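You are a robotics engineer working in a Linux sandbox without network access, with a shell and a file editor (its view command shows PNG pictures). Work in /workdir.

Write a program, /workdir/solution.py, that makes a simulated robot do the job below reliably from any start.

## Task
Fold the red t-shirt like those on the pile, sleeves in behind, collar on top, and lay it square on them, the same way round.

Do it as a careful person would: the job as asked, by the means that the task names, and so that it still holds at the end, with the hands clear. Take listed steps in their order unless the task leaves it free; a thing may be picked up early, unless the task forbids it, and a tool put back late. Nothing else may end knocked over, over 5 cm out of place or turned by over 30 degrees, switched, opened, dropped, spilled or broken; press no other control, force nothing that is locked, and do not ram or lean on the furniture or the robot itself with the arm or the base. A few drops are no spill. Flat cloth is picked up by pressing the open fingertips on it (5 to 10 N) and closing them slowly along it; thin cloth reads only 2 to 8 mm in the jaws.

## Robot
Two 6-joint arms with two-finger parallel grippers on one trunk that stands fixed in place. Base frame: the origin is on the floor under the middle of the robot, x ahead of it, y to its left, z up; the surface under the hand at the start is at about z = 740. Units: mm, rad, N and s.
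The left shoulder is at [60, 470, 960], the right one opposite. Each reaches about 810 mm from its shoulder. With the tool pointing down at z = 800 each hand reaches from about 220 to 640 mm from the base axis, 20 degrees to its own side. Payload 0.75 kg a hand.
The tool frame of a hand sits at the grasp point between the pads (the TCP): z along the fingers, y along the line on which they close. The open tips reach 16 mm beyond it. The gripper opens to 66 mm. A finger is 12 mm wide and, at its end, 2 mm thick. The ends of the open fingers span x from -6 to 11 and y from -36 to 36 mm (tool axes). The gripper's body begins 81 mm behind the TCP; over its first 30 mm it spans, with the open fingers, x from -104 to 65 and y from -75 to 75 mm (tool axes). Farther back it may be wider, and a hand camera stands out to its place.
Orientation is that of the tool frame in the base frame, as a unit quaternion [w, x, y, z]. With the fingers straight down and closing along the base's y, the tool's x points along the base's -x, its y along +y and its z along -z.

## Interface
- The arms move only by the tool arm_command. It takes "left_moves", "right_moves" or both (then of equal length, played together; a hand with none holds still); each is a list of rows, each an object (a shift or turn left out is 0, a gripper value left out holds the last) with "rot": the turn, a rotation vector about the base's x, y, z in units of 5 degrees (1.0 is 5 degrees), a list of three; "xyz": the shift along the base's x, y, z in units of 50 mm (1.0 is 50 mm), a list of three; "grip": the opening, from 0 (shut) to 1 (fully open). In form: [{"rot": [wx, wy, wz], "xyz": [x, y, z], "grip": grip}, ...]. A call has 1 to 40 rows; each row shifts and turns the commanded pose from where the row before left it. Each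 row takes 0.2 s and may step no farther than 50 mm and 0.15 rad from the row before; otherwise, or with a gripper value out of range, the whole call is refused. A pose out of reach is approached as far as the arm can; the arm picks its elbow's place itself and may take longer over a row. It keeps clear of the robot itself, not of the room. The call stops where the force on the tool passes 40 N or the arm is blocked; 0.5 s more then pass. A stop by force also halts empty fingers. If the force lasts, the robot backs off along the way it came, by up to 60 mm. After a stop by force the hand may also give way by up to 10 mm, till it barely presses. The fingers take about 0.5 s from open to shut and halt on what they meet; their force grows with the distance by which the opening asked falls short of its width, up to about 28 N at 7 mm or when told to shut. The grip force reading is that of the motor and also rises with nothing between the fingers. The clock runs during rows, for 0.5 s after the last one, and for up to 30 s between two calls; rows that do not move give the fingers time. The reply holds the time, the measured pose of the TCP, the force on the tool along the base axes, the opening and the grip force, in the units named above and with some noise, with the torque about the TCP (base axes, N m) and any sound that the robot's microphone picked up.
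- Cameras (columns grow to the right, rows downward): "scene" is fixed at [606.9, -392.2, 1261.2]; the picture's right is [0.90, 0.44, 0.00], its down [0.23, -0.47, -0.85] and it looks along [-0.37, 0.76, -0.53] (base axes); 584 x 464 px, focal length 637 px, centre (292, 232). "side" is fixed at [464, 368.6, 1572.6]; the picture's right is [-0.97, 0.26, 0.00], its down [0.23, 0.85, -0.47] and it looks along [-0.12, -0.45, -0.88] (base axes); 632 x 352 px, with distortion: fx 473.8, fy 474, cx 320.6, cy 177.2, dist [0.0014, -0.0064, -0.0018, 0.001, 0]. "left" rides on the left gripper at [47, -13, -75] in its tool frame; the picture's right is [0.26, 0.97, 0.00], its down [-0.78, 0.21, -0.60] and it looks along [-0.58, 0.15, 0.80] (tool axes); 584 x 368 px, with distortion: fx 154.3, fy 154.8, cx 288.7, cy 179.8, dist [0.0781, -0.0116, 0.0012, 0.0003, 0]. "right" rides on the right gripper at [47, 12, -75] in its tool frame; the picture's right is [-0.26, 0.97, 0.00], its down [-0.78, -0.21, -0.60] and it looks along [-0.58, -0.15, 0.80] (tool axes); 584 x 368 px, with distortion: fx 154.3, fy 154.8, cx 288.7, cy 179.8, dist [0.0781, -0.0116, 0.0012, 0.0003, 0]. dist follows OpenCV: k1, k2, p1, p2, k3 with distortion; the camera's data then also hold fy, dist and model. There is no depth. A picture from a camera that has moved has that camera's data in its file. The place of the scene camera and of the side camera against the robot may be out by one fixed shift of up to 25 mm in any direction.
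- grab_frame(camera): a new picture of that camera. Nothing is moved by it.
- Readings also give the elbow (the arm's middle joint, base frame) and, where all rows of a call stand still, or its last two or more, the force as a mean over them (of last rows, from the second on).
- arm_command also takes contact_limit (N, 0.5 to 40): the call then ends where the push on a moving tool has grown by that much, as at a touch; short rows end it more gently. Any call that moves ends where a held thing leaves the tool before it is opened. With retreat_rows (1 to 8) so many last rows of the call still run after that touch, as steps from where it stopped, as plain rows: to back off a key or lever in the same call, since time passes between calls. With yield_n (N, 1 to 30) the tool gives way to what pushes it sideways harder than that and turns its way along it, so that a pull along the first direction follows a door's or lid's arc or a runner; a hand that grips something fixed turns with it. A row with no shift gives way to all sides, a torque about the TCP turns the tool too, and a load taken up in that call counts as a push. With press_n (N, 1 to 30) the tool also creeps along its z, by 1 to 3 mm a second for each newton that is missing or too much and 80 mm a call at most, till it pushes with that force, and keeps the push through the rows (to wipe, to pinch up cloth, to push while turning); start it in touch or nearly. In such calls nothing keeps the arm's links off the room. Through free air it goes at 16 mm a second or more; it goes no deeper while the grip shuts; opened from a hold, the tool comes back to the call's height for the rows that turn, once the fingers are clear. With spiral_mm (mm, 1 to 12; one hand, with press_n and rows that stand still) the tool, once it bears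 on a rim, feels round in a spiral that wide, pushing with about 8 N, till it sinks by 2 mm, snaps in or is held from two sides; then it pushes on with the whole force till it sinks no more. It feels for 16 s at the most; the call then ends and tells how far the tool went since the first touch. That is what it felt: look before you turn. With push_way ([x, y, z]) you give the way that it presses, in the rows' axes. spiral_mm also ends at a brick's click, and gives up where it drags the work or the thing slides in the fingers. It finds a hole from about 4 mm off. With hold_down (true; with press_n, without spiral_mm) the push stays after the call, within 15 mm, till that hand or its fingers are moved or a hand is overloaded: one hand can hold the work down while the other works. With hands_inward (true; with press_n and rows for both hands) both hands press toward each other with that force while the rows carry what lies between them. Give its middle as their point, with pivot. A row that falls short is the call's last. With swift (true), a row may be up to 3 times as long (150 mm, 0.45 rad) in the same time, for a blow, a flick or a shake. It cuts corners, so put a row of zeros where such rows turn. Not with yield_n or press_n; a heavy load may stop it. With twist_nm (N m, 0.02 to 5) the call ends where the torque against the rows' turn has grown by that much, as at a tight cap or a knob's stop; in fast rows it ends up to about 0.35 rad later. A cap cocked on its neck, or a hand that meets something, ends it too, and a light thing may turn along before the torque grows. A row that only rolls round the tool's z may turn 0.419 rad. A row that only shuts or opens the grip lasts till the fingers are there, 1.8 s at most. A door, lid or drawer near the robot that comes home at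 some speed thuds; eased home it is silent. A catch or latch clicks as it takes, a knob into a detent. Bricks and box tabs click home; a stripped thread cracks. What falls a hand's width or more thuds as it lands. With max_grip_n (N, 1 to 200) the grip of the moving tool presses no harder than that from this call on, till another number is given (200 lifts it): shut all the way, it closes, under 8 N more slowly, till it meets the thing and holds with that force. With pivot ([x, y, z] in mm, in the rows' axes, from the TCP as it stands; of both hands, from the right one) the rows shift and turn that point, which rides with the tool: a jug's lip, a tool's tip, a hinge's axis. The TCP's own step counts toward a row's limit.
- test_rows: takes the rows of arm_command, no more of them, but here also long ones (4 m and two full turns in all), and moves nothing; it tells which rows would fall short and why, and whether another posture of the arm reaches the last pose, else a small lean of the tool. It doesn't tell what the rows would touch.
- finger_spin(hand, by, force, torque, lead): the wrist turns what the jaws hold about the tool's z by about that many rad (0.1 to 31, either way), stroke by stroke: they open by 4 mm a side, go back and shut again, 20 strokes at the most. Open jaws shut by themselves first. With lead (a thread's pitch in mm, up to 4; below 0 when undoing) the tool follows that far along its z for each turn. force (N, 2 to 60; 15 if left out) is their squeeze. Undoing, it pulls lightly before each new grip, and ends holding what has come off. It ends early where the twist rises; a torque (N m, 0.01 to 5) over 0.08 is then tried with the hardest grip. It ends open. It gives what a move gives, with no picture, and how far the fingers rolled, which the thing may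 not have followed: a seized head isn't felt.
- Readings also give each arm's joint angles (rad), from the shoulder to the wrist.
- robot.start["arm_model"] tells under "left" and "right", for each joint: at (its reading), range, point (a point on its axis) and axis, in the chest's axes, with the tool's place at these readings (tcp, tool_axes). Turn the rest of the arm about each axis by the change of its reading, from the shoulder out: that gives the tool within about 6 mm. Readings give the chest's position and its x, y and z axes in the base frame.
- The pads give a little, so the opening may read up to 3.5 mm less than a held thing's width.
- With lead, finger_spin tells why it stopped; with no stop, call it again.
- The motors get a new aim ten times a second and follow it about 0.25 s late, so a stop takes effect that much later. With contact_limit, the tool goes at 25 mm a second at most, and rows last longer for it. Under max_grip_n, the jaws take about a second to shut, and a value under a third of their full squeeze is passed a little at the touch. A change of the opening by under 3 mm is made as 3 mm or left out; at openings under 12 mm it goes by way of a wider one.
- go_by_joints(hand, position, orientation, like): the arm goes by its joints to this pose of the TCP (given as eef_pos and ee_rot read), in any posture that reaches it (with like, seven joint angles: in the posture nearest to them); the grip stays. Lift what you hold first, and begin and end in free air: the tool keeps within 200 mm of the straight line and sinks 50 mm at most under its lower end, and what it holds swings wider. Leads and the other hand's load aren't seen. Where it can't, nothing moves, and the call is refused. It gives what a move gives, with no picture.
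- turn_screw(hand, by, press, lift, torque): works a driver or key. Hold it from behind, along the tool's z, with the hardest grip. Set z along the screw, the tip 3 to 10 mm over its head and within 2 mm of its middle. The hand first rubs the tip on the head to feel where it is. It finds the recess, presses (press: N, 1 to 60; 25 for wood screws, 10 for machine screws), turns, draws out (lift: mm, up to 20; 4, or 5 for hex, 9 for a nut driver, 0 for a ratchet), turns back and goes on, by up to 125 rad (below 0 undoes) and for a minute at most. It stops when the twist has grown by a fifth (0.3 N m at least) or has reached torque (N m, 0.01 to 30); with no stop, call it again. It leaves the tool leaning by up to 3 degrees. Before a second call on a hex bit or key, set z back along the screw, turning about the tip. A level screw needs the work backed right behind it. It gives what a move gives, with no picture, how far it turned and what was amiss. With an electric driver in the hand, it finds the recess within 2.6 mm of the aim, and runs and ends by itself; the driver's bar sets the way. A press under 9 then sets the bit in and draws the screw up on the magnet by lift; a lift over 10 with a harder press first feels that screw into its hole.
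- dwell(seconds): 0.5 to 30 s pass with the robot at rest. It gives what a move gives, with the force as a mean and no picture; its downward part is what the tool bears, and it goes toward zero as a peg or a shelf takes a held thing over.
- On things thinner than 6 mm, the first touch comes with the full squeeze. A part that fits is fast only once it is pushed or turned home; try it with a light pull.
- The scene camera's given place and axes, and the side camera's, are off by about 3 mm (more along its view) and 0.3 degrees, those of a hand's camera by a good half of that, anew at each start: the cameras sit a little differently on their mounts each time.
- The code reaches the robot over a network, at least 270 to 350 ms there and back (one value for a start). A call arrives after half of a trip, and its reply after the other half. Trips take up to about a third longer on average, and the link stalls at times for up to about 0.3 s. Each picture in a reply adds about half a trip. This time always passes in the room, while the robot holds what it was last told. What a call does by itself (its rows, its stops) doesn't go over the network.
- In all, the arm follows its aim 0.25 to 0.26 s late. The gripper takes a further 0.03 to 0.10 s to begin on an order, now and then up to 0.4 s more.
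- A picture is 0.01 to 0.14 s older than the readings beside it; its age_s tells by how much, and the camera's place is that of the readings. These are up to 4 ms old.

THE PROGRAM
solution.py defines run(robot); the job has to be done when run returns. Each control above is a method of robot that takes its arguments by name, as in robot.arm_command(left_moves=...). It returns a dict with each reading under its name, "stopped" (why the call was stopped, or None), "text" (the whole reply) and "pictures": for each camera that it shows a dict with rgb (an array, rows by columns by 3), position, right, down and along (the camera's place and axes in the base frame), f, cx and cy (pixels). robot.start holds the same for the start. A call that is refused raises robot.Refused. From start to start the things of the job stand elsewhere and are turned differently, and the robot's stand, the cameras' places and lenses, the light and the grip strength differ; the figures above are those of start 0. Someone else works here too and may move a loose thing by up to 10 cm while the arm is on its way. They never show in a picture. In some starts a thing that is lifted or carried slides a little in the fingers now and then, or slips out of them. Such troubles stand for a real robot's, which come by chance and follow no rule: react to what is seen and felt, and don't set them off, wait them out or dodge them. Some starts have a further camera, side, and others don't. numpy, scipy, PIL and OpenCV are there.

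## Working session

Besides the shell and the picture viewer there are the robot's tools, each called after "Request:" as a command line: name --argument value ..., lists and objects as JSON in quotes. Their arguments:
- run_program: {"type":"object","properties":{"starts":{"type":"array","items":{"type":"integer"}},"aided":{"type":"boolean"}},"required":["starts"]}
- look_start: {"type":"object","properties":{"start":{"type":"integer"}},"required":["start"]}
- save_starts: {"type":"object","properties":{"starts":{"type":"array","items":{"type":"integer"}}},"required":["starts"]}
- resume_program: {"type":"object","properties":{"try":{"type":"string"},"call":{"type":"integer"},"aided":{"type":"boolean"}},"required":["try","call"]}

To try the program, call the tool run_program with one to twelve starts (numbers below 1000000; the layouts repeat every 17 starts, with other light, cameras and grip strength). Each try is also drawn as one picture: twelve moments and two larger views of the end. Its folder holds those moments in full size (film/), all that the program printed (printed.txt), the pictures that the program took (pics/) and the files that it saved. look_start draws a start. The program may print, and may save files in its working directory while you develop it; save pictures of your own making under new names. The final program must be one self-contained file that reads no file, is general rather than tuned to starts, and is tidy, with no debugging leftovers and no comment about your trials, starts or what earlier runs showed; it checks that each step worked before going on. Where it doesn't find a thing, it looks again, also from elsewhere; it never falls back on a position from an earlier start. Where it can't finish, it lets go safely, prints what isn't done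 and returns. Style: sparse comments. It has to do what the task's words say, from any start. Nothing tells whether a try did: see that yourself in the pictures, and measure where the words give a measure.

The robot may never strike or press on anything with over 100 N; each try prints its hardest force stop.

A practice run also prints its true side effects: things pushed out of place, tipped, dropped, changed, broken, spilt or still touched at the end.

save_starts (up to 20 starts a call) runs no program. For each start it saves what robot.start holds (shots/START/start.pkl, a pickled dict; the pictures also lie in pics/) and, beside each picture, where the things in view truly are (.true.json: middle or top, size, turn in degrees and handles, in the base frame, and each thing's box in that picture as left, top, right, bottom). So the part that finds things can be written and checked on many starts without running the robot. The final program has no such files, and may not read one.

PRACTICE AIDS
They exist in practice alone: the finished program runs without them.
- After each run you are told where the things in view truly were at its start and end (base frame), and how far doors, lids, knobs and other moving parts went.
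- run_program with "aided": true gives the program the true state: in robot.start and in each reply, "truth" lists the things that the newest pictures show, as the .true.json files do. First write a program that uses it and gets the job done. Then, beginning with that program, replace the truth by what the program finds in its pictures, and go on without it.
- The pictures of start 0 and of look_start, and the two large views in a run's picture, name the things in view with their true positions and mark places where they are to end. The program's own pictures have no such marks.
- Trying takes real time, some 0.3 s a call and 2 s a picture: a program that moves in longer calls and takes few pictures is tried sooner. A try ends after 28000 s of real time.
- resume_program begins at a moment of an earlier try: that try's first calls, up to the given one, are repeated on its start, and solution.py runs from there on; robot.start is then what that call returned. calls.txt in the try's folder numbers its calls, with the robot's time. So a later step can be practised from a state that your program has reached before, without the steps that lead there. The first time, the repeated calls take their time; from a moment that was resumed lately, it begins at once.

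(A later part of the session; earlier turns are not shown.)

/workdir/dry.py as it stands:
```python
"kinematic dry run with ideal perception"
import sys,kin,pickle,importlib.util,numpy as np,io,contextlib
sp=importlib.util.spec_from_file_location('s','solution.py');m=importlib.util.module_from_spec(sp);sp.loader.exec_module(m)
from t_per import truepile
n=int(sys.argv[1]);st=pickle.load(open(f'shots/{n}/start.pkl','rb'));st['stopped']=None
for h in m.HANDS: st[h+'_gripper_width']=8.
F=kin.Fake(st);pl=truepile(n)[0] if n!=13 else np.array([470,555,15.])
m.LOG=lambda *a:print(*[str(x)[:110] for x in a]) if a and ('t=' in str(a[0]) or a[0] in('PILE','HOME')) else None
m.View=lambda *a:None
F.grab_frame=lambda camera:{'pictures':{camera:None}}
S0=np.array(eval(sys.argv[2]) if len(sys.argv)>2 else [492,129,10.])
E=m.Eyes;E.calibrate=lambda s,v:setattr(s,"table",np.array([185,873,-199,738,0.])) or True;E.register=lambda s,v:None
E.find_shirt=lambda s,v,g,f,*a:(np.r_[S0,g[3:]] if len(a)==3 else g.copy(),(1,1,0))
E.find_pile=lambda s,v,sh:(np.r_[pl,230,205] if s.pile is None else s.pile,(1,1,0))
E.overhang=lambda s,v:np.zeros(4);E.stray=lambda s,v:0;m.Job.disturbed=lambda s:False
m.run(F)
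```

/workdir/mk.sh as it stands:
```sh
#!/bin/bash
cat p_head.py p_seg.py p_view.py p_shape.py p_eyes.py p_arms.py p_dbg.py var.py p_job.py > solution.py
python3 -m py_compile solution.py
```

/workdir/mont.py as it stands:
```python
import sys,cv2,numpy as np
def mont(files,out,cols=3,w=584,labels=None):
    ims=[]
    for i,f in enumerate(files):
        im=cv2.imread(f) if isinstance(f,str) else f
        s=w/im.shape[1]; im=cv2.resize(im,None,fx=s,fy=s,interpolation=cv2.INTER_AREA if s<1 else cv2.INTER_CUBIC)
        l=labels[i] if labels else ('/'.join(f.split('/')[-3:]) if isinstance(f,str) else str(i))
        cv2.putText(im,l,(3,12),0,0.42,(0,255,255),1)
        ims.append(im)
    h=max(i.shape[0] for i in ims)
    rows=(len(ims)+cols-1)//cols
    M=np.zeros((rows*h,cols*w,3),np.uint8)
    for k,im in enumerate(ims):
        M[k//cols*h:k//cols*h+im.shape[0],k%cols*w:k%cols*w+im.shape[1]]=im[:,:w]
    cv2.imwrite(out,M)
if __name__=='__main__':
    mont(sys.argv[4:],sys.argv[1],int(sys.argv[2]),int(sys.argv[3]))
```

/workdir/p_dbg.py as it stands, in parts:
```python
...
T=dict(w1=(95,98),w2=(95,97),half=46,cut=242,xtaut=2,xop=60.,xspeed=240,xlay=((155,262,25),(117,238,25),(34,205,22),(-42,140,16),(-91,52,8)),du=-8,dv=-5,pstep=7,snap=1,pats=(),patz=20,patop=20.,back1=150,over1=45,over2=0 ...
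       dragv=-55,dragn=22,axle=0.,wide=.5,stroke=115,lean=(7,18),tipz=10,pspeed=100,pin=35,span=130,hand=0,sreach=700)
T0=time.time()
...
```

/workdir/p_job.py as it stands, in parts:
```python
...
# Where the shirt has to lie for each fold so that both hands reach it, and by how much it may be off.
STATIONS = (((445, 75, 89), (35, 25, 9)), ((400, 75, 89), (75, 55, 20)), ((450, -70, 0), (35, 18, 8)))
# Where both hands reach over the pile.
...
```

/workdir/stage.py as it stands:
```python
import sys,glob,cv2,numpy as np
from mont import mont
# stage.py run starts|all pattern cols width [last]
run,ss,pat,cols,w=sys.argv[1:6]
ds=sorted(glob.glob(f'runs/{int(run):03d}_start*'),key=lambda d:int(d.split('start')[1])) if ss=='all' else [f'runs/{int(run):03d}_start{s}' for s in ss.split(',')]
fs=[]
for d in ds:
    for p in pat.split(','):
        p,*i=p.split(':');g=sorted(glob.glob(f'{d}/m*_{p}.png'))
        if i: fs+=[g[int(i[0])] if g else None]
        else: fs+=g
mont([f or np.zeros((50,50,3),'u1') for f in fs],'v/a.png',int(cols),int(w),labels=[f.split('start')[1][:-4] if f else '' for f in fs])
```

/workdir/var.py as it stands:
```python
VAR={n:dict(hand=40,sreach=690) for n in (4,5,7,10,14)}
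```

```bash
cd /workdir && sed -i 's/((450, -70, 0), (35, 18, 8))/((446, -66, 0), (35, 18, 8))/' p_job.py && sed -i 's/sreach=700/sreach=688/' p_dbg.py && echo 'VAR={n:dict(hand=38) for n in (4,5,7,10,14)}' > var.py && ./mk.sh && for n in 3 0; do python3 dry.py $n | grep -B2 'slide' | grep -v '^--' | cut -c1-200 | tail -7;  python3 dry.py $n | grep '!!!!\|short'; done
```

```text
  slide        t=66.5 real=0  | l [345.5 159.5 752. ] e[-0.  -0.1  0. ] Fz -0.2 w 8.0 0.0 | r [446.7 -55.5 752
   [left] rows 19 ikerr 0.0 dq 0.19 clear 39 reach 591 q4 -0.00..0.00 q5 0.74..1.23 q6 -0.05..1.68 
   [right] rows 19 ikerr 0.0 dq 0.15 clear 57 reach 567 q4 0.00..0.00 q5 0.81..1.19 q6 -0.03..1.83 
  slide        t=71.1 real=1  | l [539.7 -23.5 752. ] e[-0.1 -0.   0. ] Fz -0.2 w 8.0 0.0 | r [313.2 -95.3 752
   [left] rows 5 ikerr 0.0 dq 0.05 clear 46 reach 591 q4 -0.00..-0.00 q5 0.76..0.92 q6 -0.05..-0.05 
   [right] rows 5 ikerr 0.0 dq 0.07 clear 57 reach 459 q4 0.00..0.00 q5 0.83..1.03 q6 1.83..1.83 
  slide        t=73.0 real=1  | l [539.7 -23.5 842. ] e[0. 0. 0.] Fz -0.2 w 8.0 0.0 | r [313.2 -95.3 842. ] e[
  slide        t=66.5 real=1  | l [345.5 159.5 752. ] e[-0.  -0.1  0. ] Fz 0.0 w 8.0 0.1 | r [446.7 -55.5 752.
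   [left] rows 19 ikerr 0.0 dq 0.19 clear 39 reach 591 q4 -0.00..0.00 q5 0.74..1.23 q6 -0.05..1.68 
   [right] rows 19 ikerr 0.0 dq 0.15 clear 57 reach 567 q4 0.00..0.00 q5 0.81..1.19 q6 -0.03..1.83 
  slide        t=71.1 real=1  | l [539.7 -23.5 752. ] e[-0.1 -0.   0. ] Fz 0.0 w 8.0 0.1 | r [313.2 -95.3 752.
   [left] rows 5 ikerr 0.0 dq 0.05 clear 46 reach 591 q4 -0.00..-0.00 q5 0.76..0.92 q6 -0.05..-0.05 
   [right] rows 5 ikerr 0.0 dq 0.07 clear 57 reach 459 q4 0.00..0.00 q5 0.83..1.03 q6 1.83..1.83 
  slide        t=73.0 real=1  | l [539.7 -23.5 842. ] e[0. 0. 0.] Fz 0.0 w 8.0 0.1 | r [313.2 -95.3 842. ] e[0
```

Request:
run_program --starts '[17,20,21,22,23,24,27,28,30,31,32,33]' --aided true

```text
start 17: the program ran to its end; ended at 331 s after 182 calls; force stops 0; side effects: none; picture: runs/023_start17/film.png
truly, at the start (base frame, mm): red t-shirt middle [514.0, 132.0, 742.0], its own corners (two of the hem, then the upper outer ends) [[226.0, 266.0, 742.0], [290.0, -93.0, 743.0], [687.0, -117.0, 743.0], [591.0, 424.0, 743.0]], the middle of its top edge [735.0, 170.0, 742.0], 100% lying open; folded red t-shirt middle [463.0, 547.0, 771.0], turned -72.0 degrees; folded red t-shirt middle [473.0, 560.0, 750.0], turned -74.0 degrees
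truly, at the end (base frame, mm): red t-shirt middle [467.0, 565.0, 795.0], its own corners (two of the hem, then the upper outer ends) [[522.0, 681.0, 778.0], [536.0, 531.0, 786.0], [587.0, 559.0, 741.0], [524.0, 611.0, 789.0]], the middle of its top edge [586.0, 601.0, 774.0], 30% lying open; folded red t-shirt middle [456.0, 554.0, 771.0], turned -78.0 degrees; folded red t-shirt middle [463.0, 552.0, 750.0], turned -79.0 degrees

start 20: the program ran to its end; ended at 302 s after 164 calls; force stops 0; side effects: none; picture: runs/023_start20/film.png
truly, at the start (base frame, mm): red t-shirt middle [514.0, 132.0, 742.0], its own corners (two of the hem, then the upper outer ends) [[226.0, 266.0, 742.0], [290.0, -93.0, 743.0], [687.0, -116.0, 743.0], [591.0, 424.0, 743.0]], the middle of its top edge [734.0, 171.0, 742.0], 100% lying open
truly, at the end (base frame, mm): red t-shirt middle [405.0, 575.0, 795.0], its own corners (two of the hem, then the upper outer ends) [[515.0, 610.0, 790.0], [502.0, 565.0, 789.0], [468.0, 591.0, 801.0], [470.0, 546.0, 802.0]], the middle of its top edge [528.0, 562.0, 782.0], 28% lying open; folded red t-shirt middle [411.0, 574.0, 771.0], turned -91.0 degrees; folded red t-shirt middle [422.0, 574.0, 750.0], turned -91.0 degrees

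start 21: the program ran to its end; ended at 307 s after 174 calls; force stops 0; side effects: none; picture: runs/023_start21/film.png
truly, at the start (base frame, mm): red t-shirt middle [514.0, 132.0, 742.0], its own corners (two of the hem, then the upper outer ends) [[226.0, 266.0, 742.0], [290.0, -93.0, 743.0], [687.0, -117.0, 743.0], [591.0, 424.0, 743.0]], the middle of its top edge [735.0, 170.0, 742.0], 100% lying open; folded red t-shirt middle [417.0, 566.0, 771.0], turned -93.0 degrees; folded red t-shirt middle [426.0, 566.0, 750.0], turned -96.0 degrees
truly, at the end (base frame, mm): red t-shirt middle [413.0, 585.0, 798.0], its own corners (two of the hem, then the upper outer ends) [[525.0, 609.0, 793.0], [491.0, 564.0, 788.0], [493.0, 597.0, 804.0], [477.0, 564.0, 799.0]], the middle of its top edge [542.0, 576.0, 777.0], 28% lying open; folded red t-shirt middle [419.0, 573.0, 771.0], turned -97.0 degrees; folded red t-shirt middle [430.0, 567.0, 750.0], turned -97.0 degrees

start 22: the program ran to its end; ended at 339 s after 183 calls; force stops 0; side effects: tee pile was pushed out of place; picture: runs/023_start22/film.png
truly, at the start (base frame, mm): red t-shirt middle [514.0, 132.0, 742.0], its own corners (two of the hem, then the upper outer ends) [[226.0, 266.0, 742.0], [290.0, -93.0, 743.0], [687.0, -117.0, 743.0], [591.0, 424.0, 743.0]], the middle of its top edge [735.0, 170.0, 742.0], 100% lying open
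truly, at the end (base frame, mm): red t-shirt middle [426.0, 553.0, 793.0], its own corners (two of the hem, then the upper outer ends) [[534.0, 598.0, 788.0], [532.0, 520.0, 787.0], [495.0, 546.0, 804.0], [490.0, 561.0, 796.0]], the middle of its top edge [549.0, 553.0, 781.0], 29% lying open; folded red t-shirt middle [430.0, 541.0, 771.0], turned -93.0 degrees; folded red t-shirt middle [439.0, 538.0, 750.0], turned -92.0 degrees
Not done: the pile is not back in its place

start 23: the program ran to its end; ended at 326 s after 174 calls; force stops 0; side effects: none; picture: runs/023_start23/film.png
truly, at the start (base frame, mm): red t-shirt middle [514.0, 132.0, 742.0], its own corners (two of the hem, then the upper outer ends) [[226.0, 266.0, 742.0], [290.0, -93.0, 743.0], [687.0, -117.0, 743.0], [591.0, 424.0, 743.0]], the middle of its top edge [735.0, 170.0, 742.0], 100% lying open; folded red t-shirt middle [401.0, 537.0, 771.0], turned -71.0 degrees; folded red t-shirt middle [410.0, 549.0, 750.0], turned -74.0 degrees
truly, at the end (base frame, mm): red t-shirt middle [370.0, 553.0, 792.0], its own corners (two of the hem, then the upper outer ends) [[465.0, 638.0, 788.0], [497.0, 499.0, 791.0], [448.0, 555.0, 795.0], [433.0, 542.0, 797.0]], the middle of its top edge [488.0, 581.0, 785.0], 30% lying open; folded red t-shirt middle [379.0, 536.0, 771.0], turned -89.0 degrees; folded red t-shirt middle [388.0, 538.0, 750.0], turned -88.0 degrees

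start 24: the program ran to its end; ended at 347 s after 184 calls; force stops 0; side effects: none; picture: runs/023_start24/film.png
truly, at the start (base frame, mm): red t-shirt middle [514.0, 132.0, 742.0], its own corners (two of the hem, then the upper outer ends) [[226.0, 266.0, 742.0], [290.0, -93.0, 743.0], [687.0, -117.0, 743.0], [591.0, 424.0, 743.0]], the middle of its top edge [735.0, 170.0, 742.0], 100% lying open; folded red t-shirt middle [450.0, 574.0, 771.0], turned -92.0 degrees
truly, at the end (base frame, mm): red t-shirt middle [446.0, 575.0, 795.0], its own corners (two of the hem, then the upper outer ends) [[562.0, 623.0, 784.0], [547.0, 551.0, 796.0], [514.0, 582.0, 802.0], [509.0, 570.0, 797.0]], the middle of its top edge [567.0, 558.0, 782.0], 29% lying open; folded red t-shirt middle [450.0, 571.0, 771.0], turned -93.0 degrees; folded red t-shirt middle [454.0, 566.0, 750.0], turned -94.0 degrees

start 27: the program ran to its end; ended at 319 s after 174 calls; force stops 0; side effects: none; picture: runs/023_start27/film.png
truly, at the start (base frame, mm): red t-shirt middle [514.0, 132.0, 742.0], its own corners (two of the hem, then the upper outer ends) [[226.0, 266.0, 742.0], [290.0, -93.0, 743.0], [687.0, -117.0, 743.0], [591.0, 424.0, 743.0]], the middle of its top edge [735.0, 170.0, 742.0], 100% lying open; folded red t-shirt middle [410.0, 538.0, 771.0], turned -89.0 degrees; folded red t-shirt middle [419.0, 542.0, 750.0], turned -92.0 degrees
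truly, at the end (base frame, mm): red t-shirt middle [408.0, 542.0, 794.0], its own corners (two of the hem, then the upper outer ends) [[513.0, 568.0, 795.0], [515.0, 497.0, 791.0], [468.0, 556.0, 803.0], [482.0, 550.0, 796.0]], the middle of its top edge [530.0, 535.0, 783.0], 29% lying open; folded red t-shirt middle [417.0, 538.0, 771.0], turned -90.0 degrees; folded red t-shirt middle [428.0, 540.0, 750.0], turned -91.0 degrees

start 28: the program ran to its end; ended at 316 s after 173 calls; force stops 0; side effects: none; picture: runs/023_start28/film.png
truly, at the start (base frame, mm): red t-shirt middle [514.0, 132.0, 742.0], its own corners (two of the hem, then the upper outer ends) [[226.0, 266.0, 742.0], [290.0, -93.0, 743.0], [687.0, -117.0, 743.0], [591.0, 424.0, 743.0]], the middle of its top edge [735.0, 170.0, 742.0], 100% lying open; folded red t-shirt middle [417.0, 552.0, 771.0], turned -80.0 degrees; folded red t-shirt middle [428.0, 565.0, 750.0], turned -83.0 degrees
truly, at the end (base frame, mm): red t-shirt middle [423.0, 549.0, 795.0], its own corners (two of the hem, then the upper outer ends) [[523.0, 616.0, 794.0], [542.0, 544.0, 792.0], [482.0, 578.0, 801.0], [492.0, 532.0, 797.0]], the middle of its top edge [543.0, 557.0, 792.0], 28% lying open; folded red t-shirt middle [425.0, 554.0, 771.0], turned -84.0 degrees; folded red t-shirt middle [442.0, 558.0, 750.0], turned -85.0 degrees

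start 30: the program ran to its end; ended at 328 s after 183 calls; force stops 0; side effects: tee pile was pushed out of place; picture: runs/023_start30/film.png
truly, at the start (base frame, mm): red t-shirt middle [514.0, 132.0, 742.0], its own corners (two of the hem, then the upper outer ends) [[226.0, 266.0, 742.0], [290.0, -93.0, 743.0], [687.0, -117.0, 743.0], [591.0, 424.0, 743.0]], the middle of its top edge [735.0, 170.0, 742.0], 100% lying open; folded red t-shirt middle [487.0, 547.0, 771.0], turned -73.0 degrees; folded red t-shirt middle [497.0, 560.0, 750.0], turned -76.0 degrees
truly, at the end (base frame, mm): red t-shirt middle [434.0, 553.0, 796.0], its own corners (two of the hem, then the upper outer ends) [[524.0, 618.0, 793.0], [541.0, 494.0, 771.0], [545.0, 500.0, 765.0], [482.0, 566.0, 793.0]], the middle of its top edge [556.0, 573.0, 791.0], 30% lying open; folded red t-shirt middle [421.0, 544.0, 771.0], turned -98.0 degrees; folded red t-shirt middle [431.0, 532.0, 750.0], turned -97.0 degrees
Not done: the pile is not back in its place

start 31: the program ran to its end; ended at 328 s after 182 calls; force stops 0; side effects: none; picture: runs/023_start31/film.png
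truly, at the start (base frame, mm): red t-shirt middle [514.0, 132.0, 742.0], its own corners (two of the hem, then the upper outer ends) [[226.0, 266.0, 742.0], [290.0, -93.0, 743.0], [687.0, -117.0, 743.0], [591.0, 424.0, 743.0]], the middle of its top edge [735.0, 170.0, 742.0], 100% lying open
truly, at the end (base frame, mm): red t-shirt middle [485.0, 597.0, 795.0], its own corners (two of the hem, then the upper outer ends) [[604.0, 669.0, 799.0], [593.0, 529.0, 792.0], [536.0, 612.0, 792.0], [553.0, 612.0, 787.0]], the middle of its top edge [603.0, 595.0, 783.0], 28% lying open; folded red t-shirt middle [492.0, 600.0, 771.0], turned -89.0 degrees; folded red t-shirt middle [493.0, 599.0, 750.0], turned -89.0 degrees

start 32: the program ran to its end; ended at 323 s after 173 calls; force stops 0; side effects: none; picture: runs/023_start32/film.png
truly, at the start (base frame, mm): red t-shirt middle [514.0, 132.0, 742.0], its own corners (two of the hem, then the upper outer ends) [[226.0, 266.0, 742.0], [290.0, -93.0, 743.0], [687.0, -116.0, 743.0], [591.0, 424.0, 743.0]], the middle of its top edge [734.0, 171.0, 742.0], 100% lying open; folded red t-shirt middle [448.0, 546.0, 771.0], turned -80.0 degrees; folded red t-shirt middle [459.0, 558.0, 750.0], turned -83.0 degrees
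truly, at the end (base frame, mm): red t-shirt middle [425.0, 550.0, 795.0], its own corners (two of the hem, then the upper outer ends) [[547.0, 599.0, 790.0], [544.0, 531.0, 792.0], [487.0, 548.0, 806.0], [481.0, 527.0, 798.0]], the middle of its top edge [545.0, 552.0, 803.0], 28% lying open; folded red t-shirt middle [425.0, 549.0, 771.0], turned -90.0 degrees; folded red t-shirt middle [435.0, 543.0, 750.0], turned -92.0 degrees

start 33: the program ran to its end; ended at 362 s after 196 calls; force stops 0; side effects: none; picture: runs/023_start33/film.png
truly, at the start (base frame, mm): red t-shirt middle [514.0, 132.0, 742.0], its own corners (two of the hem, then the upper outer ends) [[226.0, 266.0, 742.0], [290.0, -93.0, 743.0], [687.0, -117.0, 743.0], [591.0, 424.0, 743.0]], the middle of its top edge [735.0, 170.0, 742.0], 100% lying open; folded red t-shirt middle [500.0, 564.0, 771.0], turned -94.0 degrees; folded red t-shirt middle [509.0, 563.0, 750.0], turned -96.0 degrees
truly, at the end (base frame, mm): red t-shirt middle [493.0, 570.0, 797.0], its own corners (two of the hem, then the upper outer ends) [[599.0, 612.0, 788.0], [577.0, 535.0, 786.0], [556.0, 609.0, 800.0], [554.0, 570.0, 798.0]], the middle of its top edge [622.0, 566.0, 781.0], 28% lying open; folded red t-shirt middle [501.0, 564.0, 771.0], turned -88.0 degrees; folded red t-shirt middle [501.0, 563.0, 750.0], turned -90.0 degrees
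```

```bash
cd /workdir && python3 oc.py 23 | grep -v end2 && python3 stage.py 23 all end:0,end:-1 6 290
```

```text
== 17 
   HOME [457.2 547.8  16.3] [ 0.  12.2 -1.2]
   f2   hem   78 -44 slv   38 -30 near  122  -99 =221 far  112  -74 =186
   end  hem  103 -40 slv  -22  35 near   98  -61 =159 far  119 -113 =232 | u near -101 -97 far 88 134 hem 93 72 neck 135,18 top 92 zmin 5 pile [-113. -373.  -20.] [16.2  9.9  4.   3.7] stray 0.0
== 20 
   HOME [411.2 574.7   0.2] [-2.1  0.2 -0. ]
   f2   hem   11 -60 slv   38 -63 near   84 -119 =203 far  100  -97 =197
   end  hem   33 -11 slv   13 -32 near   91 -104 =195 far  106 -115 =221 | u near -110 -115 far 97 102 hem 104 90 neck 118,-14 top 82 zmin 43 pile [ -50. -393.   -8.] [ 0.4 -6.7  7.9  9.3] stray 0.0
== 21 hand:38
   HOME [415.2 568.4  -5.4] [ 1.4 10.6  0.1]
   f2   hem   24 -18 slv   35 -47 near   81  -89 =170 far  114  -86 =200
   end  hem   44  -6 slv   25  -8 near   85  -88 =173 far  120  -92 =212 | u near -117 -114 far 94 121 hem 99 71 neck 120,13 top 89 zmin 34 pile [ -42. -381.   -3.] [ 3.9 -9.6  9.7 29.5] stray 0.0
== 22 
   HOME [503.3 553.6  18.5] [-72.3  -8.3 -17.5]
   ! NOT DONE the pile is not back in its place
   f2   hem   33 -53 slv   55 -40 near   96 -111 =207 far  113  -89 =202
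   end  hem   57 -21 slv    3  17 near   94  -97 =191 far  103  -95 =198 | u near -121 -107 far 105 115 hem 102 102 neck 118,12 top 82 zmin 40 pile [-161. -373.  -25.] [ 0.7  2.7 10.3 14.1] stray 0.0
== 23 
   HOME [402.3 535.7  16.7] [-27.3   4.8  -9.1]
   f2   hem   11 -62 slv   43 -49 near   87 -117 =204 far  112  -99 =211
   end  hem   94 -41 slv   13   0 near   80 -100 =180 far  140  -94 =234 | u near -139 -103 far 73 112 hem 88 118 neck 112,39 top 77 zmin 33 pile [ -45. -354.  -13.] [-6.1  9.  21.7 12.2] stray 0.0
== 24 hand:38
   HOME [452.3 573.7  -3.3] [-2.  -3.9 -1.1]
   f2   hem   10 -20 slv   37 -57 near   83  -87 =170 far  104 -104 =208
   end  hem   57 -15 slv   14   2 near   95  -88 =183 far  105 -121 =226 | u near -108 -117 far 110 97 hem 109 99 neck 117,-8 top 81 zmin 35 pile [-102. -401.   -3.] [ 3.5 -6.2  6.4 22.5] stray 0.0
== 27 hand:38
   HOME [412.4 538.2  -0.3] [ 0.4  3.5 -0.9]
   f2   hem   24 -12 slv   44 -46 near   87  -78 =165 far  105 -105 =210
   end  hem   24 -46 slv   11   6 near   86  -94 =180 far  121 -118 =239 | u near -124 -125 far 81 96 hem 95 98 neck 113,-8 top 78 zmin 31 pile [ -37. -355.   -6.] [-0.5 -5.2 14.3 33.9] stray 0.0
== 28 
   HOME [420.2 553.2   8.3] [ 8.5 -1.3  1.1]
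   f2   hem   12 -36 slv   31 -65 near   85 -101 =186 far  101 -101 =202
   end  hem   48 -24 slv   15 -31 near   82 -108 =190 far  111 -117 =228 | u near -119 -104 far 89 107 hem 105 115 neck 120,-10 top 78 zmin 42 pile [ -67. -368.  -18.] [ 5.1 -7.9 11.2 25.8] stray 0.0
== 30 
   HOME [488.8 545.   15.2] [-58.8   1.3 -13.5]
   ! NOT DONE the pile is not back in its place
   f2   hem   29 -41 slv   57 -22 near   94 -106 =200 far  108  -91 =199
   end  hem   80 -32 slv  -26  25 near   83  -77 =160 far  131 -109 =240 | u near -122 -81 far 90 136 hem 93 123 neck 129,41 top 85 zmin 27 pile [-138. -369.  -20.] [11.7  7.2  7.3  9.2] stray 0.0
== 31 
   HOME [490.6 597.5   1.2] [-2.8  4.2  1.5]
   f2   hem    7 -46 slv   30 -62 near   82 -109 =191 far   97 -103 =200
   end  hem   64 -79 slv    9   9 near   86 -101 =187 far  114 -124 =238 | u near -116 -106 far 84 95 hem 113 102 neck 112,-9 top 86 zmin 46 pile [-142. -414.   -8.] [ 1.8 -4.5 10.7 18.6] stray 0.0
== 32 
   HOME [452.1 546.1   8.7] [-18.1   3.8  -5.9]
   f2   hem   27 -73 slv   38 -67 near   94 -125 =219 far   95 -101 =196
   end  hem   47 -20 slv   -4 -24 near   97  -99 =196 far   90 -112 =202 | u near -109 -103 far 118 102 hem 121 118 neck 121,1 top 78 zmin 44 pile [-110. -362.  -17.] [ 8.6 -7.3  5.5 17.9] stray 0.0
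== 33 
   HOME [501.3 561.3  -5.7] [-2.1  3.9  4.3]
   f2   hem   35 -41 slv   39 -27 near   97 -106 =203 far  105  -95 =200
   end  hem   43 -34 slv   40   1 near  102  -88 =190 far   97 -101 =198 | u near -109 -125 far 119 117 hem 99 76 neck 121,-4 top 81 zmin 47 pile [-138. -386.    3.] [ 6.5 -7.3 16.5 23.7] stray 0.0
```

View /workdir/v/a.png

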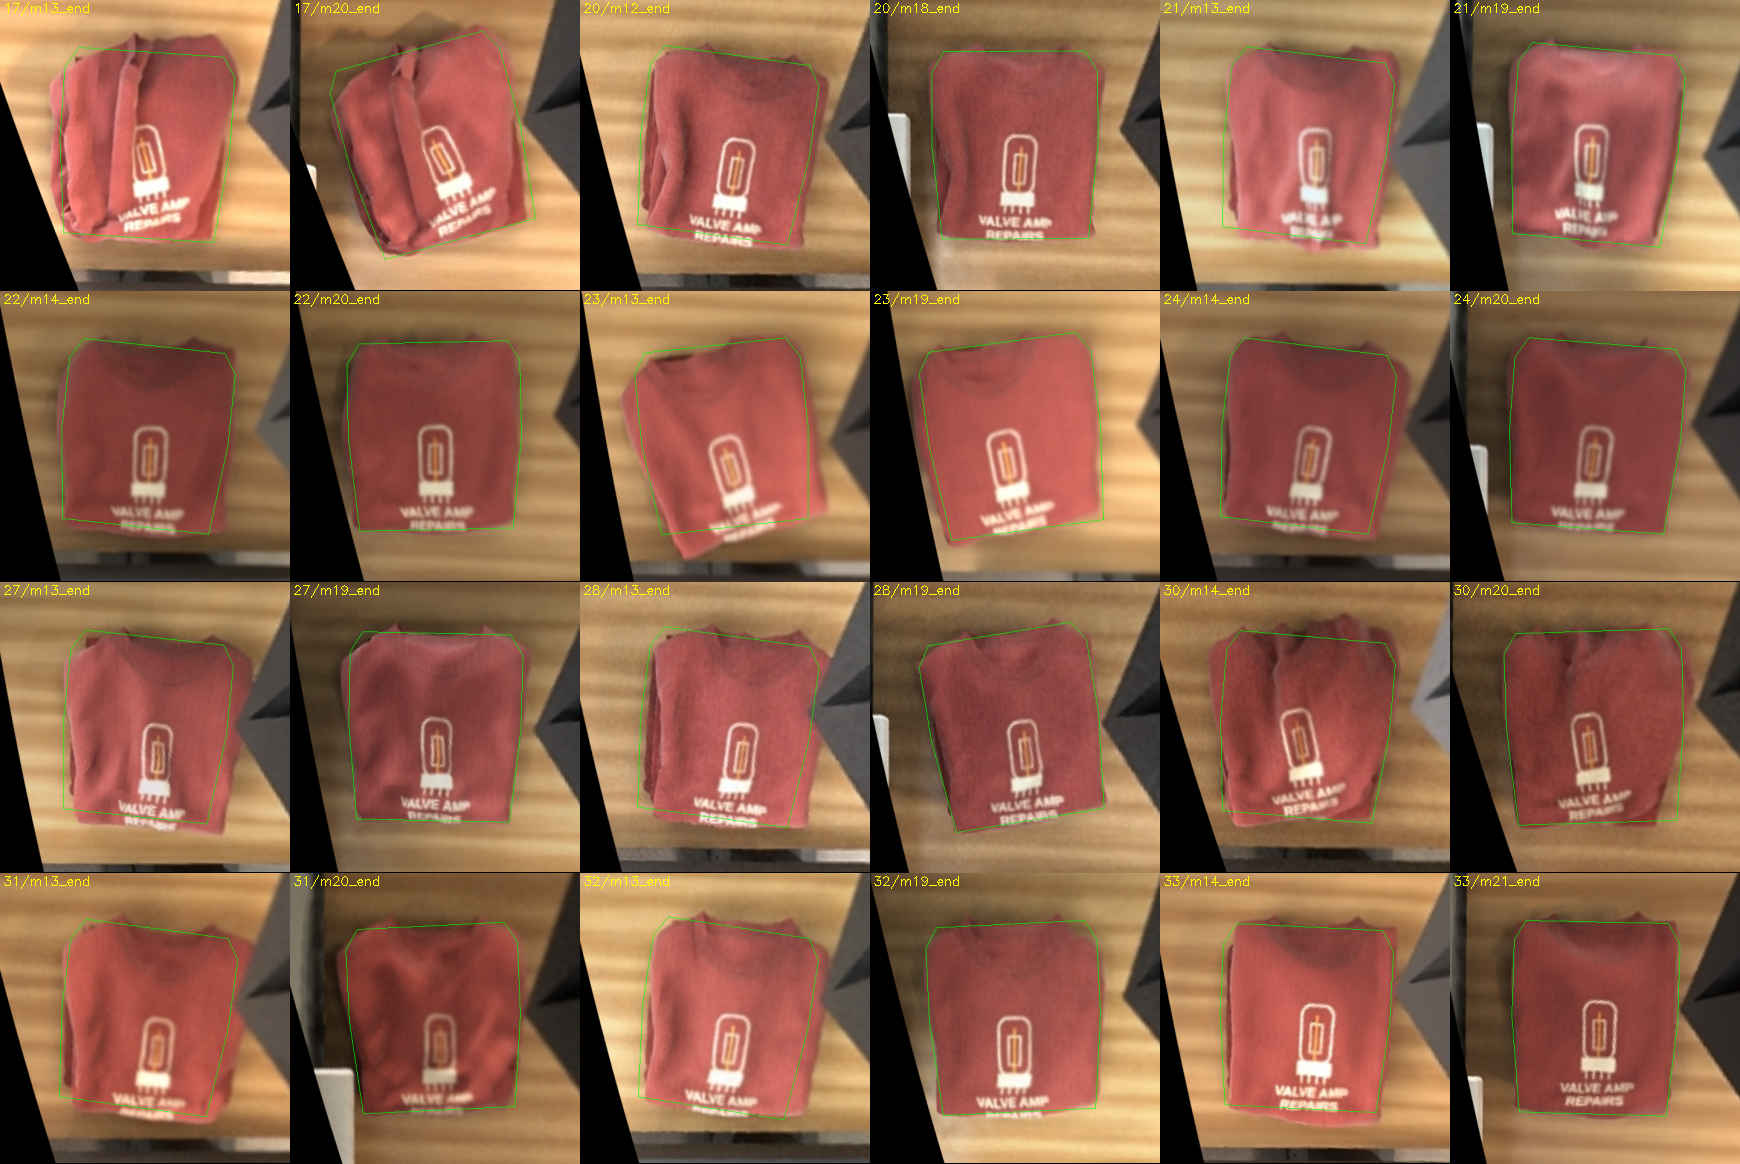

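```bash
cd /workdir && for s in 17 23 30 22; do echo == $s; grep '^PILE\|^PUSHED\|fold_onto\|^SHIRT look 2\|  pinch' runs/023_start$s/log.txt | cut -c1-190 | tail -n +8 | sed 's/real=[0-9]* //'; done
```

```text
== 17
PILE [457.2 547.8  16.3 223.9 209.3] [0.97, 0.99] truth {'top': [463.0, 547.0, 18.0], 'bot': [473.0, 560.0, 16.0]}
PILE [453.9 449.1  16.  223.3 208.9] [0.97, 0.99] truth {'top': [460.0, 447.0, 18.0], 'bot': [469.0, 461.0, 15.0]}
PUSHED [371.5 437.8   7.8] [180.0, -8.0, 83.0] twist 0.0
PILE [360.3 439.8  14.7 224.9 209.3] [0.97, 0.98] truth {'top': [365.0, 438.0, 17.0], 'bot': [376.0, 452.0, 14.0]}
PUSHED [362.  353.8  -1.9] [-90.0, -17.0, 86.0] twist 4.8
PILE [336.5 346.1  -0.8 229.4 210.6] [0.94, 1.0] truth {'top': [339.0, 340.0, 0.0], 'bot': [354.0, 350.0, -1.0]}
PUSHED [352.5 264.5   8.1] [-90.0, 9.0, 83.0] twist 5.5
PILE [368.5 266.8   8.4 227.2 209.5] [0.95, 0.99] truth {'top': [372.0, 261.0, 9.0], 'bot': [389.0, 279.0, 8.0]}
PUSHED [366.7 181.9  -4.2] [-90.0, -13.0, 85.0] twist 5.7
PILE [348.2 182.6  -3.8 230.9 210.6] [0.95, 0.98] truth {'top': [350.0, 174.0, -2.0], 'bot': [366.0, 180.0, -4.0]}
SHIRT look 2 [439.8 -72.1  -5.7   4.4 117.7 108.7 104.2  98.8  81.6  78.7] [0.98, 0.97, 0.0]  table [ 175.7  871.8 -194.2  749.5   -0.5]
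  pinch        t=207.3  | l [447.9 -13.  756.2] e[0.2 0.1 4.2] Fz 7.4 w 60.2 0.1 | r [441.7 -98.7 770.1] e[ 3.2  5.9 18.1] Fz 19.7 w 60.2 0.8
  pinch        t=222.2  | l [451.8 -16.8 755.5] e[ 4.1 -3.7  6.3] Fz 8.3 w 6.1 6.2 | r [ 439.  -103.   766.6] e[ 0.5  1.6 17.4] Fz 8.5 w 3.8 8.3
  fold_onto_pile t=225.8  | l [ 496.2  215.1 1020.4] e[ -1.5  -0.7 -23.6] Fz 1.5 w 3.5 33.1 | r [ 489.3  116.5 1027.8] e[ -2.   -3.5 -16.2] Fz -2.2 w 3.8 8.4
  fold_onto_pile t=229.7  | l [251.5 231.4 833. ] e[-0.8 -0.7 -1. ] Fz 1.8 w 3.5 33.0 | r [250.5 133.7 830.9] e[ 4.6 -2.6 -3.1] Fz 1.9 w 3.8 8.3
PILE [354.5 186.1  -1.2 245.8 215.8] [0.99, 0.97] truth {'top': [350.0, 174.0, -2.0], 'bot': [366.0, 180.0, -4.0]}
PUSHED [396.1 274.4 -22.2] [90.0, -21.0, 98.0] twist 6.0
PILE [418.4 254.6 -23.  240.7 217.5] [0.97, 0.97] truth {'top': [414.0, 249.0, -23.0], 'bot': [421.0, 246.0, -21.0]}
PUSHED [458.9 347.9 -20.4] [90.0, 3.0, 102.0] twist 5.4
PILE [455.9 341.2 -21.9 241.1 217.4] [0.98, 0.97] truth {'top': [451.0, 336.0, -23.0], 'bot': [459.0, 334.0, -21.0]}
PUSHED [475.4 444.5  -7.7] [90.0, 14.0, 105.0] twist 4.4
PILE [464.6 435.6  -9.3 242.7 217.9] [0.97, 0.97] truth {'top': [460.0, 430.0, -11.0], 'bot': [469.0, 420.0, -10.0]}
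PUSHED [453.8 547.5   8.5] [90.0, 18.0, 112.0] twist 3.2
PILE [436.  545.   12.2 242.2 216.8] [0.96, 0.98] truth {'top': [433.0, 542.0, 7.0], 'bot': [448.0, 546.0, 7.0]}
PUSHED [456.5 550.5  15.1] [0.0, 3.0, 21.0] twist 5.8
PILE [457.2 560.   15.1 241.5 217.9] [0.97, 0.97] truth {'top': [456.0, 554.0, 12.0], 'bot': [463.0, 552.0, 11.0]}
== 23
PILE [402.3 535.7  16.7 223.  207. ] [0.96, 0.99] truth {'top': [401.0, 537.0, 19.0], 'bot': [410.0, 549.0, 16.0]}
PILE [401.3 456.7  14.1 223.2 206.8] [0.97, 0.99] truth {'top': [398.0, 456.0, 15.0], 'bot': [409.0, 470.0, 13.0]}
PUSHED [394.9 363.3  -6.9] [-90.0, -21.0, 94.0] twist 0.0
PILE [362.4 358.4  -2.8 226.8 206.8] [0.95, 0.99] truth {'top': [358.0, 357.0, -2.0], 'bot': [370.0, 361.0, -4.0]}
PUSHED [356.6 270.2  -6.8] [-90.0, -4.0, 88.0] twist 2.9
PILE [339.3 272.1 -11.9 225.8 206. ] [0.96, 0.99] truth {'top': [333.0, 270.0, -11.0], 'bot': [348.0, 270.0, -12.0]}
PUSHED [357.4 181.1   8.3] [-90.0, 20.0, 93.0] twist -0.7
PILE [386.1 188.4   6.4 226.5 204.2] [0.94, 0.98] truth {'top': [383.0, 184.0, 7.0], 'bot': [398.0, 202.0, 6.0]}
PUSHED [361.7 186.7   4.1] [180.0, -2.0, 24.0] twist -2.0
PILE [360.1 188.7   6.3 226.2 206.9] [0.95, 0.97] truth {'top': [356.0, 183.0, 6.0], 'bot': [371.0, 199.0, 5.0]}
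SHIRT look 2 [449.5 -53.1  -1.6  10.4  85.9  89.  105.9 116.   99.1  97.3] [0.98, 0.98, 0.0]  table [ 188.6  881.5 -202.4  740.1   -0.1]
  pinch        t=217.9  | l [454.3 -13.1 756.1] e[ 1.7 -1.6  4.1] Fz 4.3 w 60.1 0.2 | r [450.  -99.2 762.3] e[-0.1  4.3 10.3] Fz 14.3 w 60.5 0.6
  pinch        t=227.9  | l [455.9 -17.3 754.8] e[ 3.3 -5.8  5.6] Fz 9.8 w 7.8 9.0 | r [451.7 -99.8 761.1] e[ 1.6  3.7 11.9] Fz 7.8 w 6.6 11.9
  fold_onto_pile t=232.1  | l [ 502.7  244.7 1021.2] e[  1.1  -2.8 -22.8] Fz -0.2 w 7.4 7.3 | r [ 512.1  148.7 1028.1] e[  0.1  -3.4 -15.9] Fz -1.1 w 4.7 30.9
  fold_onto_pile t=236.0  | l [257.1 220.6 832.3] e[ 0.1 -0.  -1.7] Fz 2.9 w 7.4 7.0 | r [267.8 121.6 824.3] e[ 0.3 -3.6 -9.7] Fz 0.7 w 4.7 30.5
PILE [351.7 193.8  13.8 234.7 218.6] [0.96, 0.99] truth {'top': [356.0, 183.0, 6.0], 'bot': [371.0, 199.0, 5.0]}
PUSHED [367.4 280.6  -7.2] [90.0, -21.0, 88.0] twist -2.0
PILE [376.8 289.1   1.9 233.5 219.7] [0.96, 0.99] truth {'top': [380.0, 282.0, -5.0], 'bot': [385.0, 281.0, -4.0]}
PUSHED [401.5 369.8 -14. ] [90.0, -16.0, 84.0] twist 4.4
PILE [407.  374.1 -12.  234.4 219.1] [0.96, 0.99] truth {'top': [408.0, 365.0, -19.0], 'bot': [413.0, 362.0, -18.0]}
PUSHED [418.4 455.4  -5. ] [90.0, 7.0, 82.0] twist 5.7
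PILE [418.4 462.7  -4.1 233.9 219.8] [0.96, 0.99] truth {'top': [421.0, 452.0, -12.0], 'bot': [426.0, 442.0, -11.0]}
PUSHED [402.3 535.7  15.4] [90.0, 20.0, 75.0] twist 6.3
PILE [375.  540.5   7.7 235.1 214.4] [0.96, 0.99] truth {'top': [379.0, 536.0, 1.0], 'bot': [388.0, 538.0, 2.0]}
== 30
PILE [488.8 545.   15.2 222.3 206.9] [0.96, 0.96] truth {'top': [487.0, 547.0, 17.0], 'bot': [497.0, 560.0, 14.0]}
PILE [486.  452.4  14.7 223.4 206.4] [0.96, 0.98] truth {'top': [485.0, 451.0, 16.0], 'bot': [496.0, 466.0, 14.0]}
PUSHED [429.5 440.7  11.7] [180.0, -3.0, 58.0] twist 0.0
PILE [428.4 440.9  15.4 223.5 206.3] [0.96, 0.97] truth {'top': [427.0, 440.0, 17.0], 'bot': [437.0, 454.0, 15.0]}
PUSHED [372.  437.8   3.1] [180.0, -12.0, 57.0] twist 2.6
PILE [367.3 449.2   9.9 223.4 205.4] [0.96, 0.98] truth {'top': [364.0, 449.0, 11.0], 'bot': [376.0, 463.0, 9.0]}
PUSHED [364.3 360.   -4.9] [-90.0, -15.0, 89.0] twist 2.6
PILE [339.6 352.1  -4.5 227.8 207.6] [0.94, 0.98] truth {'top': [333.0, 351.0, -5.0], 'bot': [347.0, 354.0, -6.0]}
PUSHED [352.5 267.3   5.7] [-90.0, 10.0, 86.0] twist 2.9
PILE [370.6 266.    4.9 225.5 207.7] [0.94, 0.98] truth {'top': [367.0, 264.0, 6.0], 'bot': [382.0, 281.0, 5.0]}
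PUSHED [367.3 181.8  -5.2] [-90.0, -10.0, 84.0] twist 2.3
PILE [351.6 179.   -4.9 224.8 209.4] [0.95, 0.99] truth {'top': [349.0, 178.0, -3.0], 'bot': [361.0, 184.0, -5.0]}
SHIRT look 2 [448.7 -64.4  -5.    9.6  96.4  94.  102.7 102.   92.8  93.9] [0.98, 0.96, 0.0]  table [ 187.1  879.1 -197.3  744.7   -0.4]
  pinch        t=225.8  | l [454.7 -17.7 759.7] e[-0.1  0.2  7.7] Fz 7.2 w 59.9 0.0 | r [ 447.8 -102.7  765.5] e[ 1.   6.9 13.5] Fz 18.2 w 60.2 1.0
  pinch        t=236.2  | l [456.2 -21.9 759.2] e[ 1.4 -4.  10. ] Fz 7.3 w 7.3 16.1 | r [ 448.2 -104.6  763.6] e[ 1.4  5.  14.4] Fz 9.5 w 4.8 4.8
  fold_onto_pile t=239.8  | l [ 501.8  206.8 1020.1] e[  0.1  -2.3 -23.9] Fz 0.2 w 7.0 15.1 | r [ 494.1  112.8 1030.5] e[  0.7  -0.7 -13.5] Fz -2.0 w 4.2 3.6
  fold_onto_pile t=243.7  | l [254.5 230.8 834.4] e[-2.1  0.4  0.4] Fz 1.7 w 7.0 15.1 | r [249.  130.9 828.4] e[ 0.6 -3.8 -5.6] Fz 1.7 w 4.2 3.4
PILE [355.8 183.9   1.6 235.2 214.1] [0.98, 0.98] truth {'top': [349.0, 178.0, -3.0], 'bot': [361.0, 184.0, -5.0]}
PUSHED [392.4 272.8 -19.4] [90.0, -21.0, 96.0] twist 2.5
PILE [400.8 270.   -9.4 235.3 213.7] [0.98, 0.99] truth {'top': [393.0, 264.0, -17.0], 'bot': [398.0, 260.0, -16.0]}
PUSHED [451.1 351.4 -28.7] [90.0, -19.0, 96.0] twist 9.5
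PILE [459.  338.3 -29.6 234.3 213.3] [0.98, 0.99] truth {'top': [450.0, 337.0, -37.0], 'bot': [455.0, 339.0, -36.0]}
PUSHED [480.7 438.   -9.3] [90.0, 20.0, 102.0] twist 8.9
PILE [456.2 451.3 -15.9 233.9 218.2] [0.96, 0.99] truth {'top': [447.0, 454.0, -23.0], 'bot': [455.0, 445.0, -22.0]}
PUSHED [457.9 538.9   1.9] [90.0, 18.0, 88.0] twist 4.3
PILE [430.  546.3   1.7 238.  220.2] [0.97, 0.99] truth {'top': [421.0, 544.0, -8.0], 'bot': [431.0, 532.0, -7.0]}
== 22
PILE [503.3 553.6  18.5 223.4 208. ] [0.97, 0.98] truth {'top': [503.0, 555.0, 20.0], 'bot': [511.0, 567.0, 18.0]}
PILE [500.2 453.7  18.  223.2 208.2] [0.98, 0.99] truth {'top': [499.0, 453.0, 20.0], 'bot': [508.0, 466.0, 17.0]}
PUSHED [436.6 441.7  10.7] [180.0, -7.0, 65.0] twist 0.0
PILE [431.8 455.1  12.4 223.2 207.8] [0.96, 0.99] truth {'top': [429.0, 454.0, 14.0], 'bot': [440.0, 467.0, 11.0]}
PUSHED [370.9 445.2   9.3] [180.0, -3.0, 62.0] twist 1.2
PILE [367.1 449.9   9.5 223.3 207.7] [0.97, 0.99] truth {'top': [365.0, 449.0, 11.0], 'bot': [376.0, 461.0, 9.0]}
PUSHED [364.1 360.5  -4.9] [-90.0, -14.0, 89.0] twist 1.3
PILE [337.  358.9  -6.4 225.5 208.8] [0.96, 0.99] truth {'top': [333.0, 355.0, -5.0], 'bot': [347.0, 359.0, -7.0]}
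PUSHED [351.7 270.8   6.5] [-90.0, 13.0, 89.0] twist 0.3
PILE [372.2 276.9   5.9 224.2 207.8] [0.95, 0.99] truth {'top': [369.0, 274.0, 8.0], 'bot': [384.0, 290.0, 6.0]}
PUSHED [367.2 181.7  -6. ] [-90.0, -12.0, 95.0] twist -0.1
PILE [346.  186.8  -6.1 225.2 206.7] [0.98, 0.99] truth {'top': [342.0, 182.0, -5.0], 'bot': [356.0, 184.0, -7.0]}
SHIRT look 2 [448.1 -57.2  -6.5   9.3  92.5  93.1 115.6 111.1  95.9  85.3] [0.98, 0.97, 0.0]  table [ 188.7  881.  -199.1  744.9   -0.2]
  pinch        t=233.1  | l [457.  -14.3 756.4] e[ 1.7 -2.5  4.4] Fz 1.9 w 59.7 0.0 | r [444.7 -99.2 760.8] e[-0.2  4.   8.8] Fz 10.5 w 60.1 0.4
  pinch        t=242.2  | l [458.9 -17.6 754.8] e[ 3.6 -5.8  5.6] Fz 7.8 w 7.0 14.0 | r [447.2 -98.7 759.7] e[ 2.3  4.5 10.5] Fz 8.6 w 6.6 10.9
  fold_onto_pile t=246.0  | l [ 495.8  212.2 1020.2] e[ -0.9  -1.8 -23.8] Fz 1.0 w 6.6 13.6 | r [ 486.5  116.2 1027.1] e[ -0.1  -2.4 -16.9] Fz -1.9 w 6.2 9.0
  fold_onto_pile t=250.0  | l [251.7 241.  832.1] e[-0.4  1.  -1.9] Fz 3.0 w 6.6 14.1 | r [243.6 140.9 828.9] e[ 1.7 -3.6 -5.1] Fz 3.3 w 6.2 8.3
PILE [342.8 190.5  -1.6 230.1 212.7] [0.97, 0.98] truth {'top': [342.0, 182.0, -5.0], 'bot': [356.0, 184.0, -7.0]}
PUSHED [384.5 277.5 -22.6] [90.0, -21.0, 96.0] twist -0.2
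PILE [396.5 277.6 -17.9 229.9 213.5] [0.97, 0.99] truth {'top': [395.0, 273.0, -20.0], 'bot': [402.0, 269.0, -19.0]}
PUSHED [451.8 355.1 -32.5] [90.0, -15.0, 95.0] twist 3.2
PILE [452.8 354.5 -32.5 230.8 213.7] [0.97, 0.99] truth {'top': [449.0, 349.0, -35.0], 'bot': [456.0, 350.0, -34.0]}
PUSHED [476.7 446.8 -11.5] [90.0, 21.0, 95.0] twist 3.2
PILE [458.3 454.8 -18.  231.2 214.6] [0.96, 0.99] truth {'top': [455.0, 452.0, -21.0], 'bot': [463.0, 447.0, -20.0]}
PUSHED [458.3 541.5   3. ] [90.0, 21.0, 87.0] twist -1.4
PILE [431.  545.3   1.  232.3 214.6] [0.97, 0.99] truth {'top': [430.0, 541.0, -3.0], 'bot': [439.0, 538.0, -2.0]}
```

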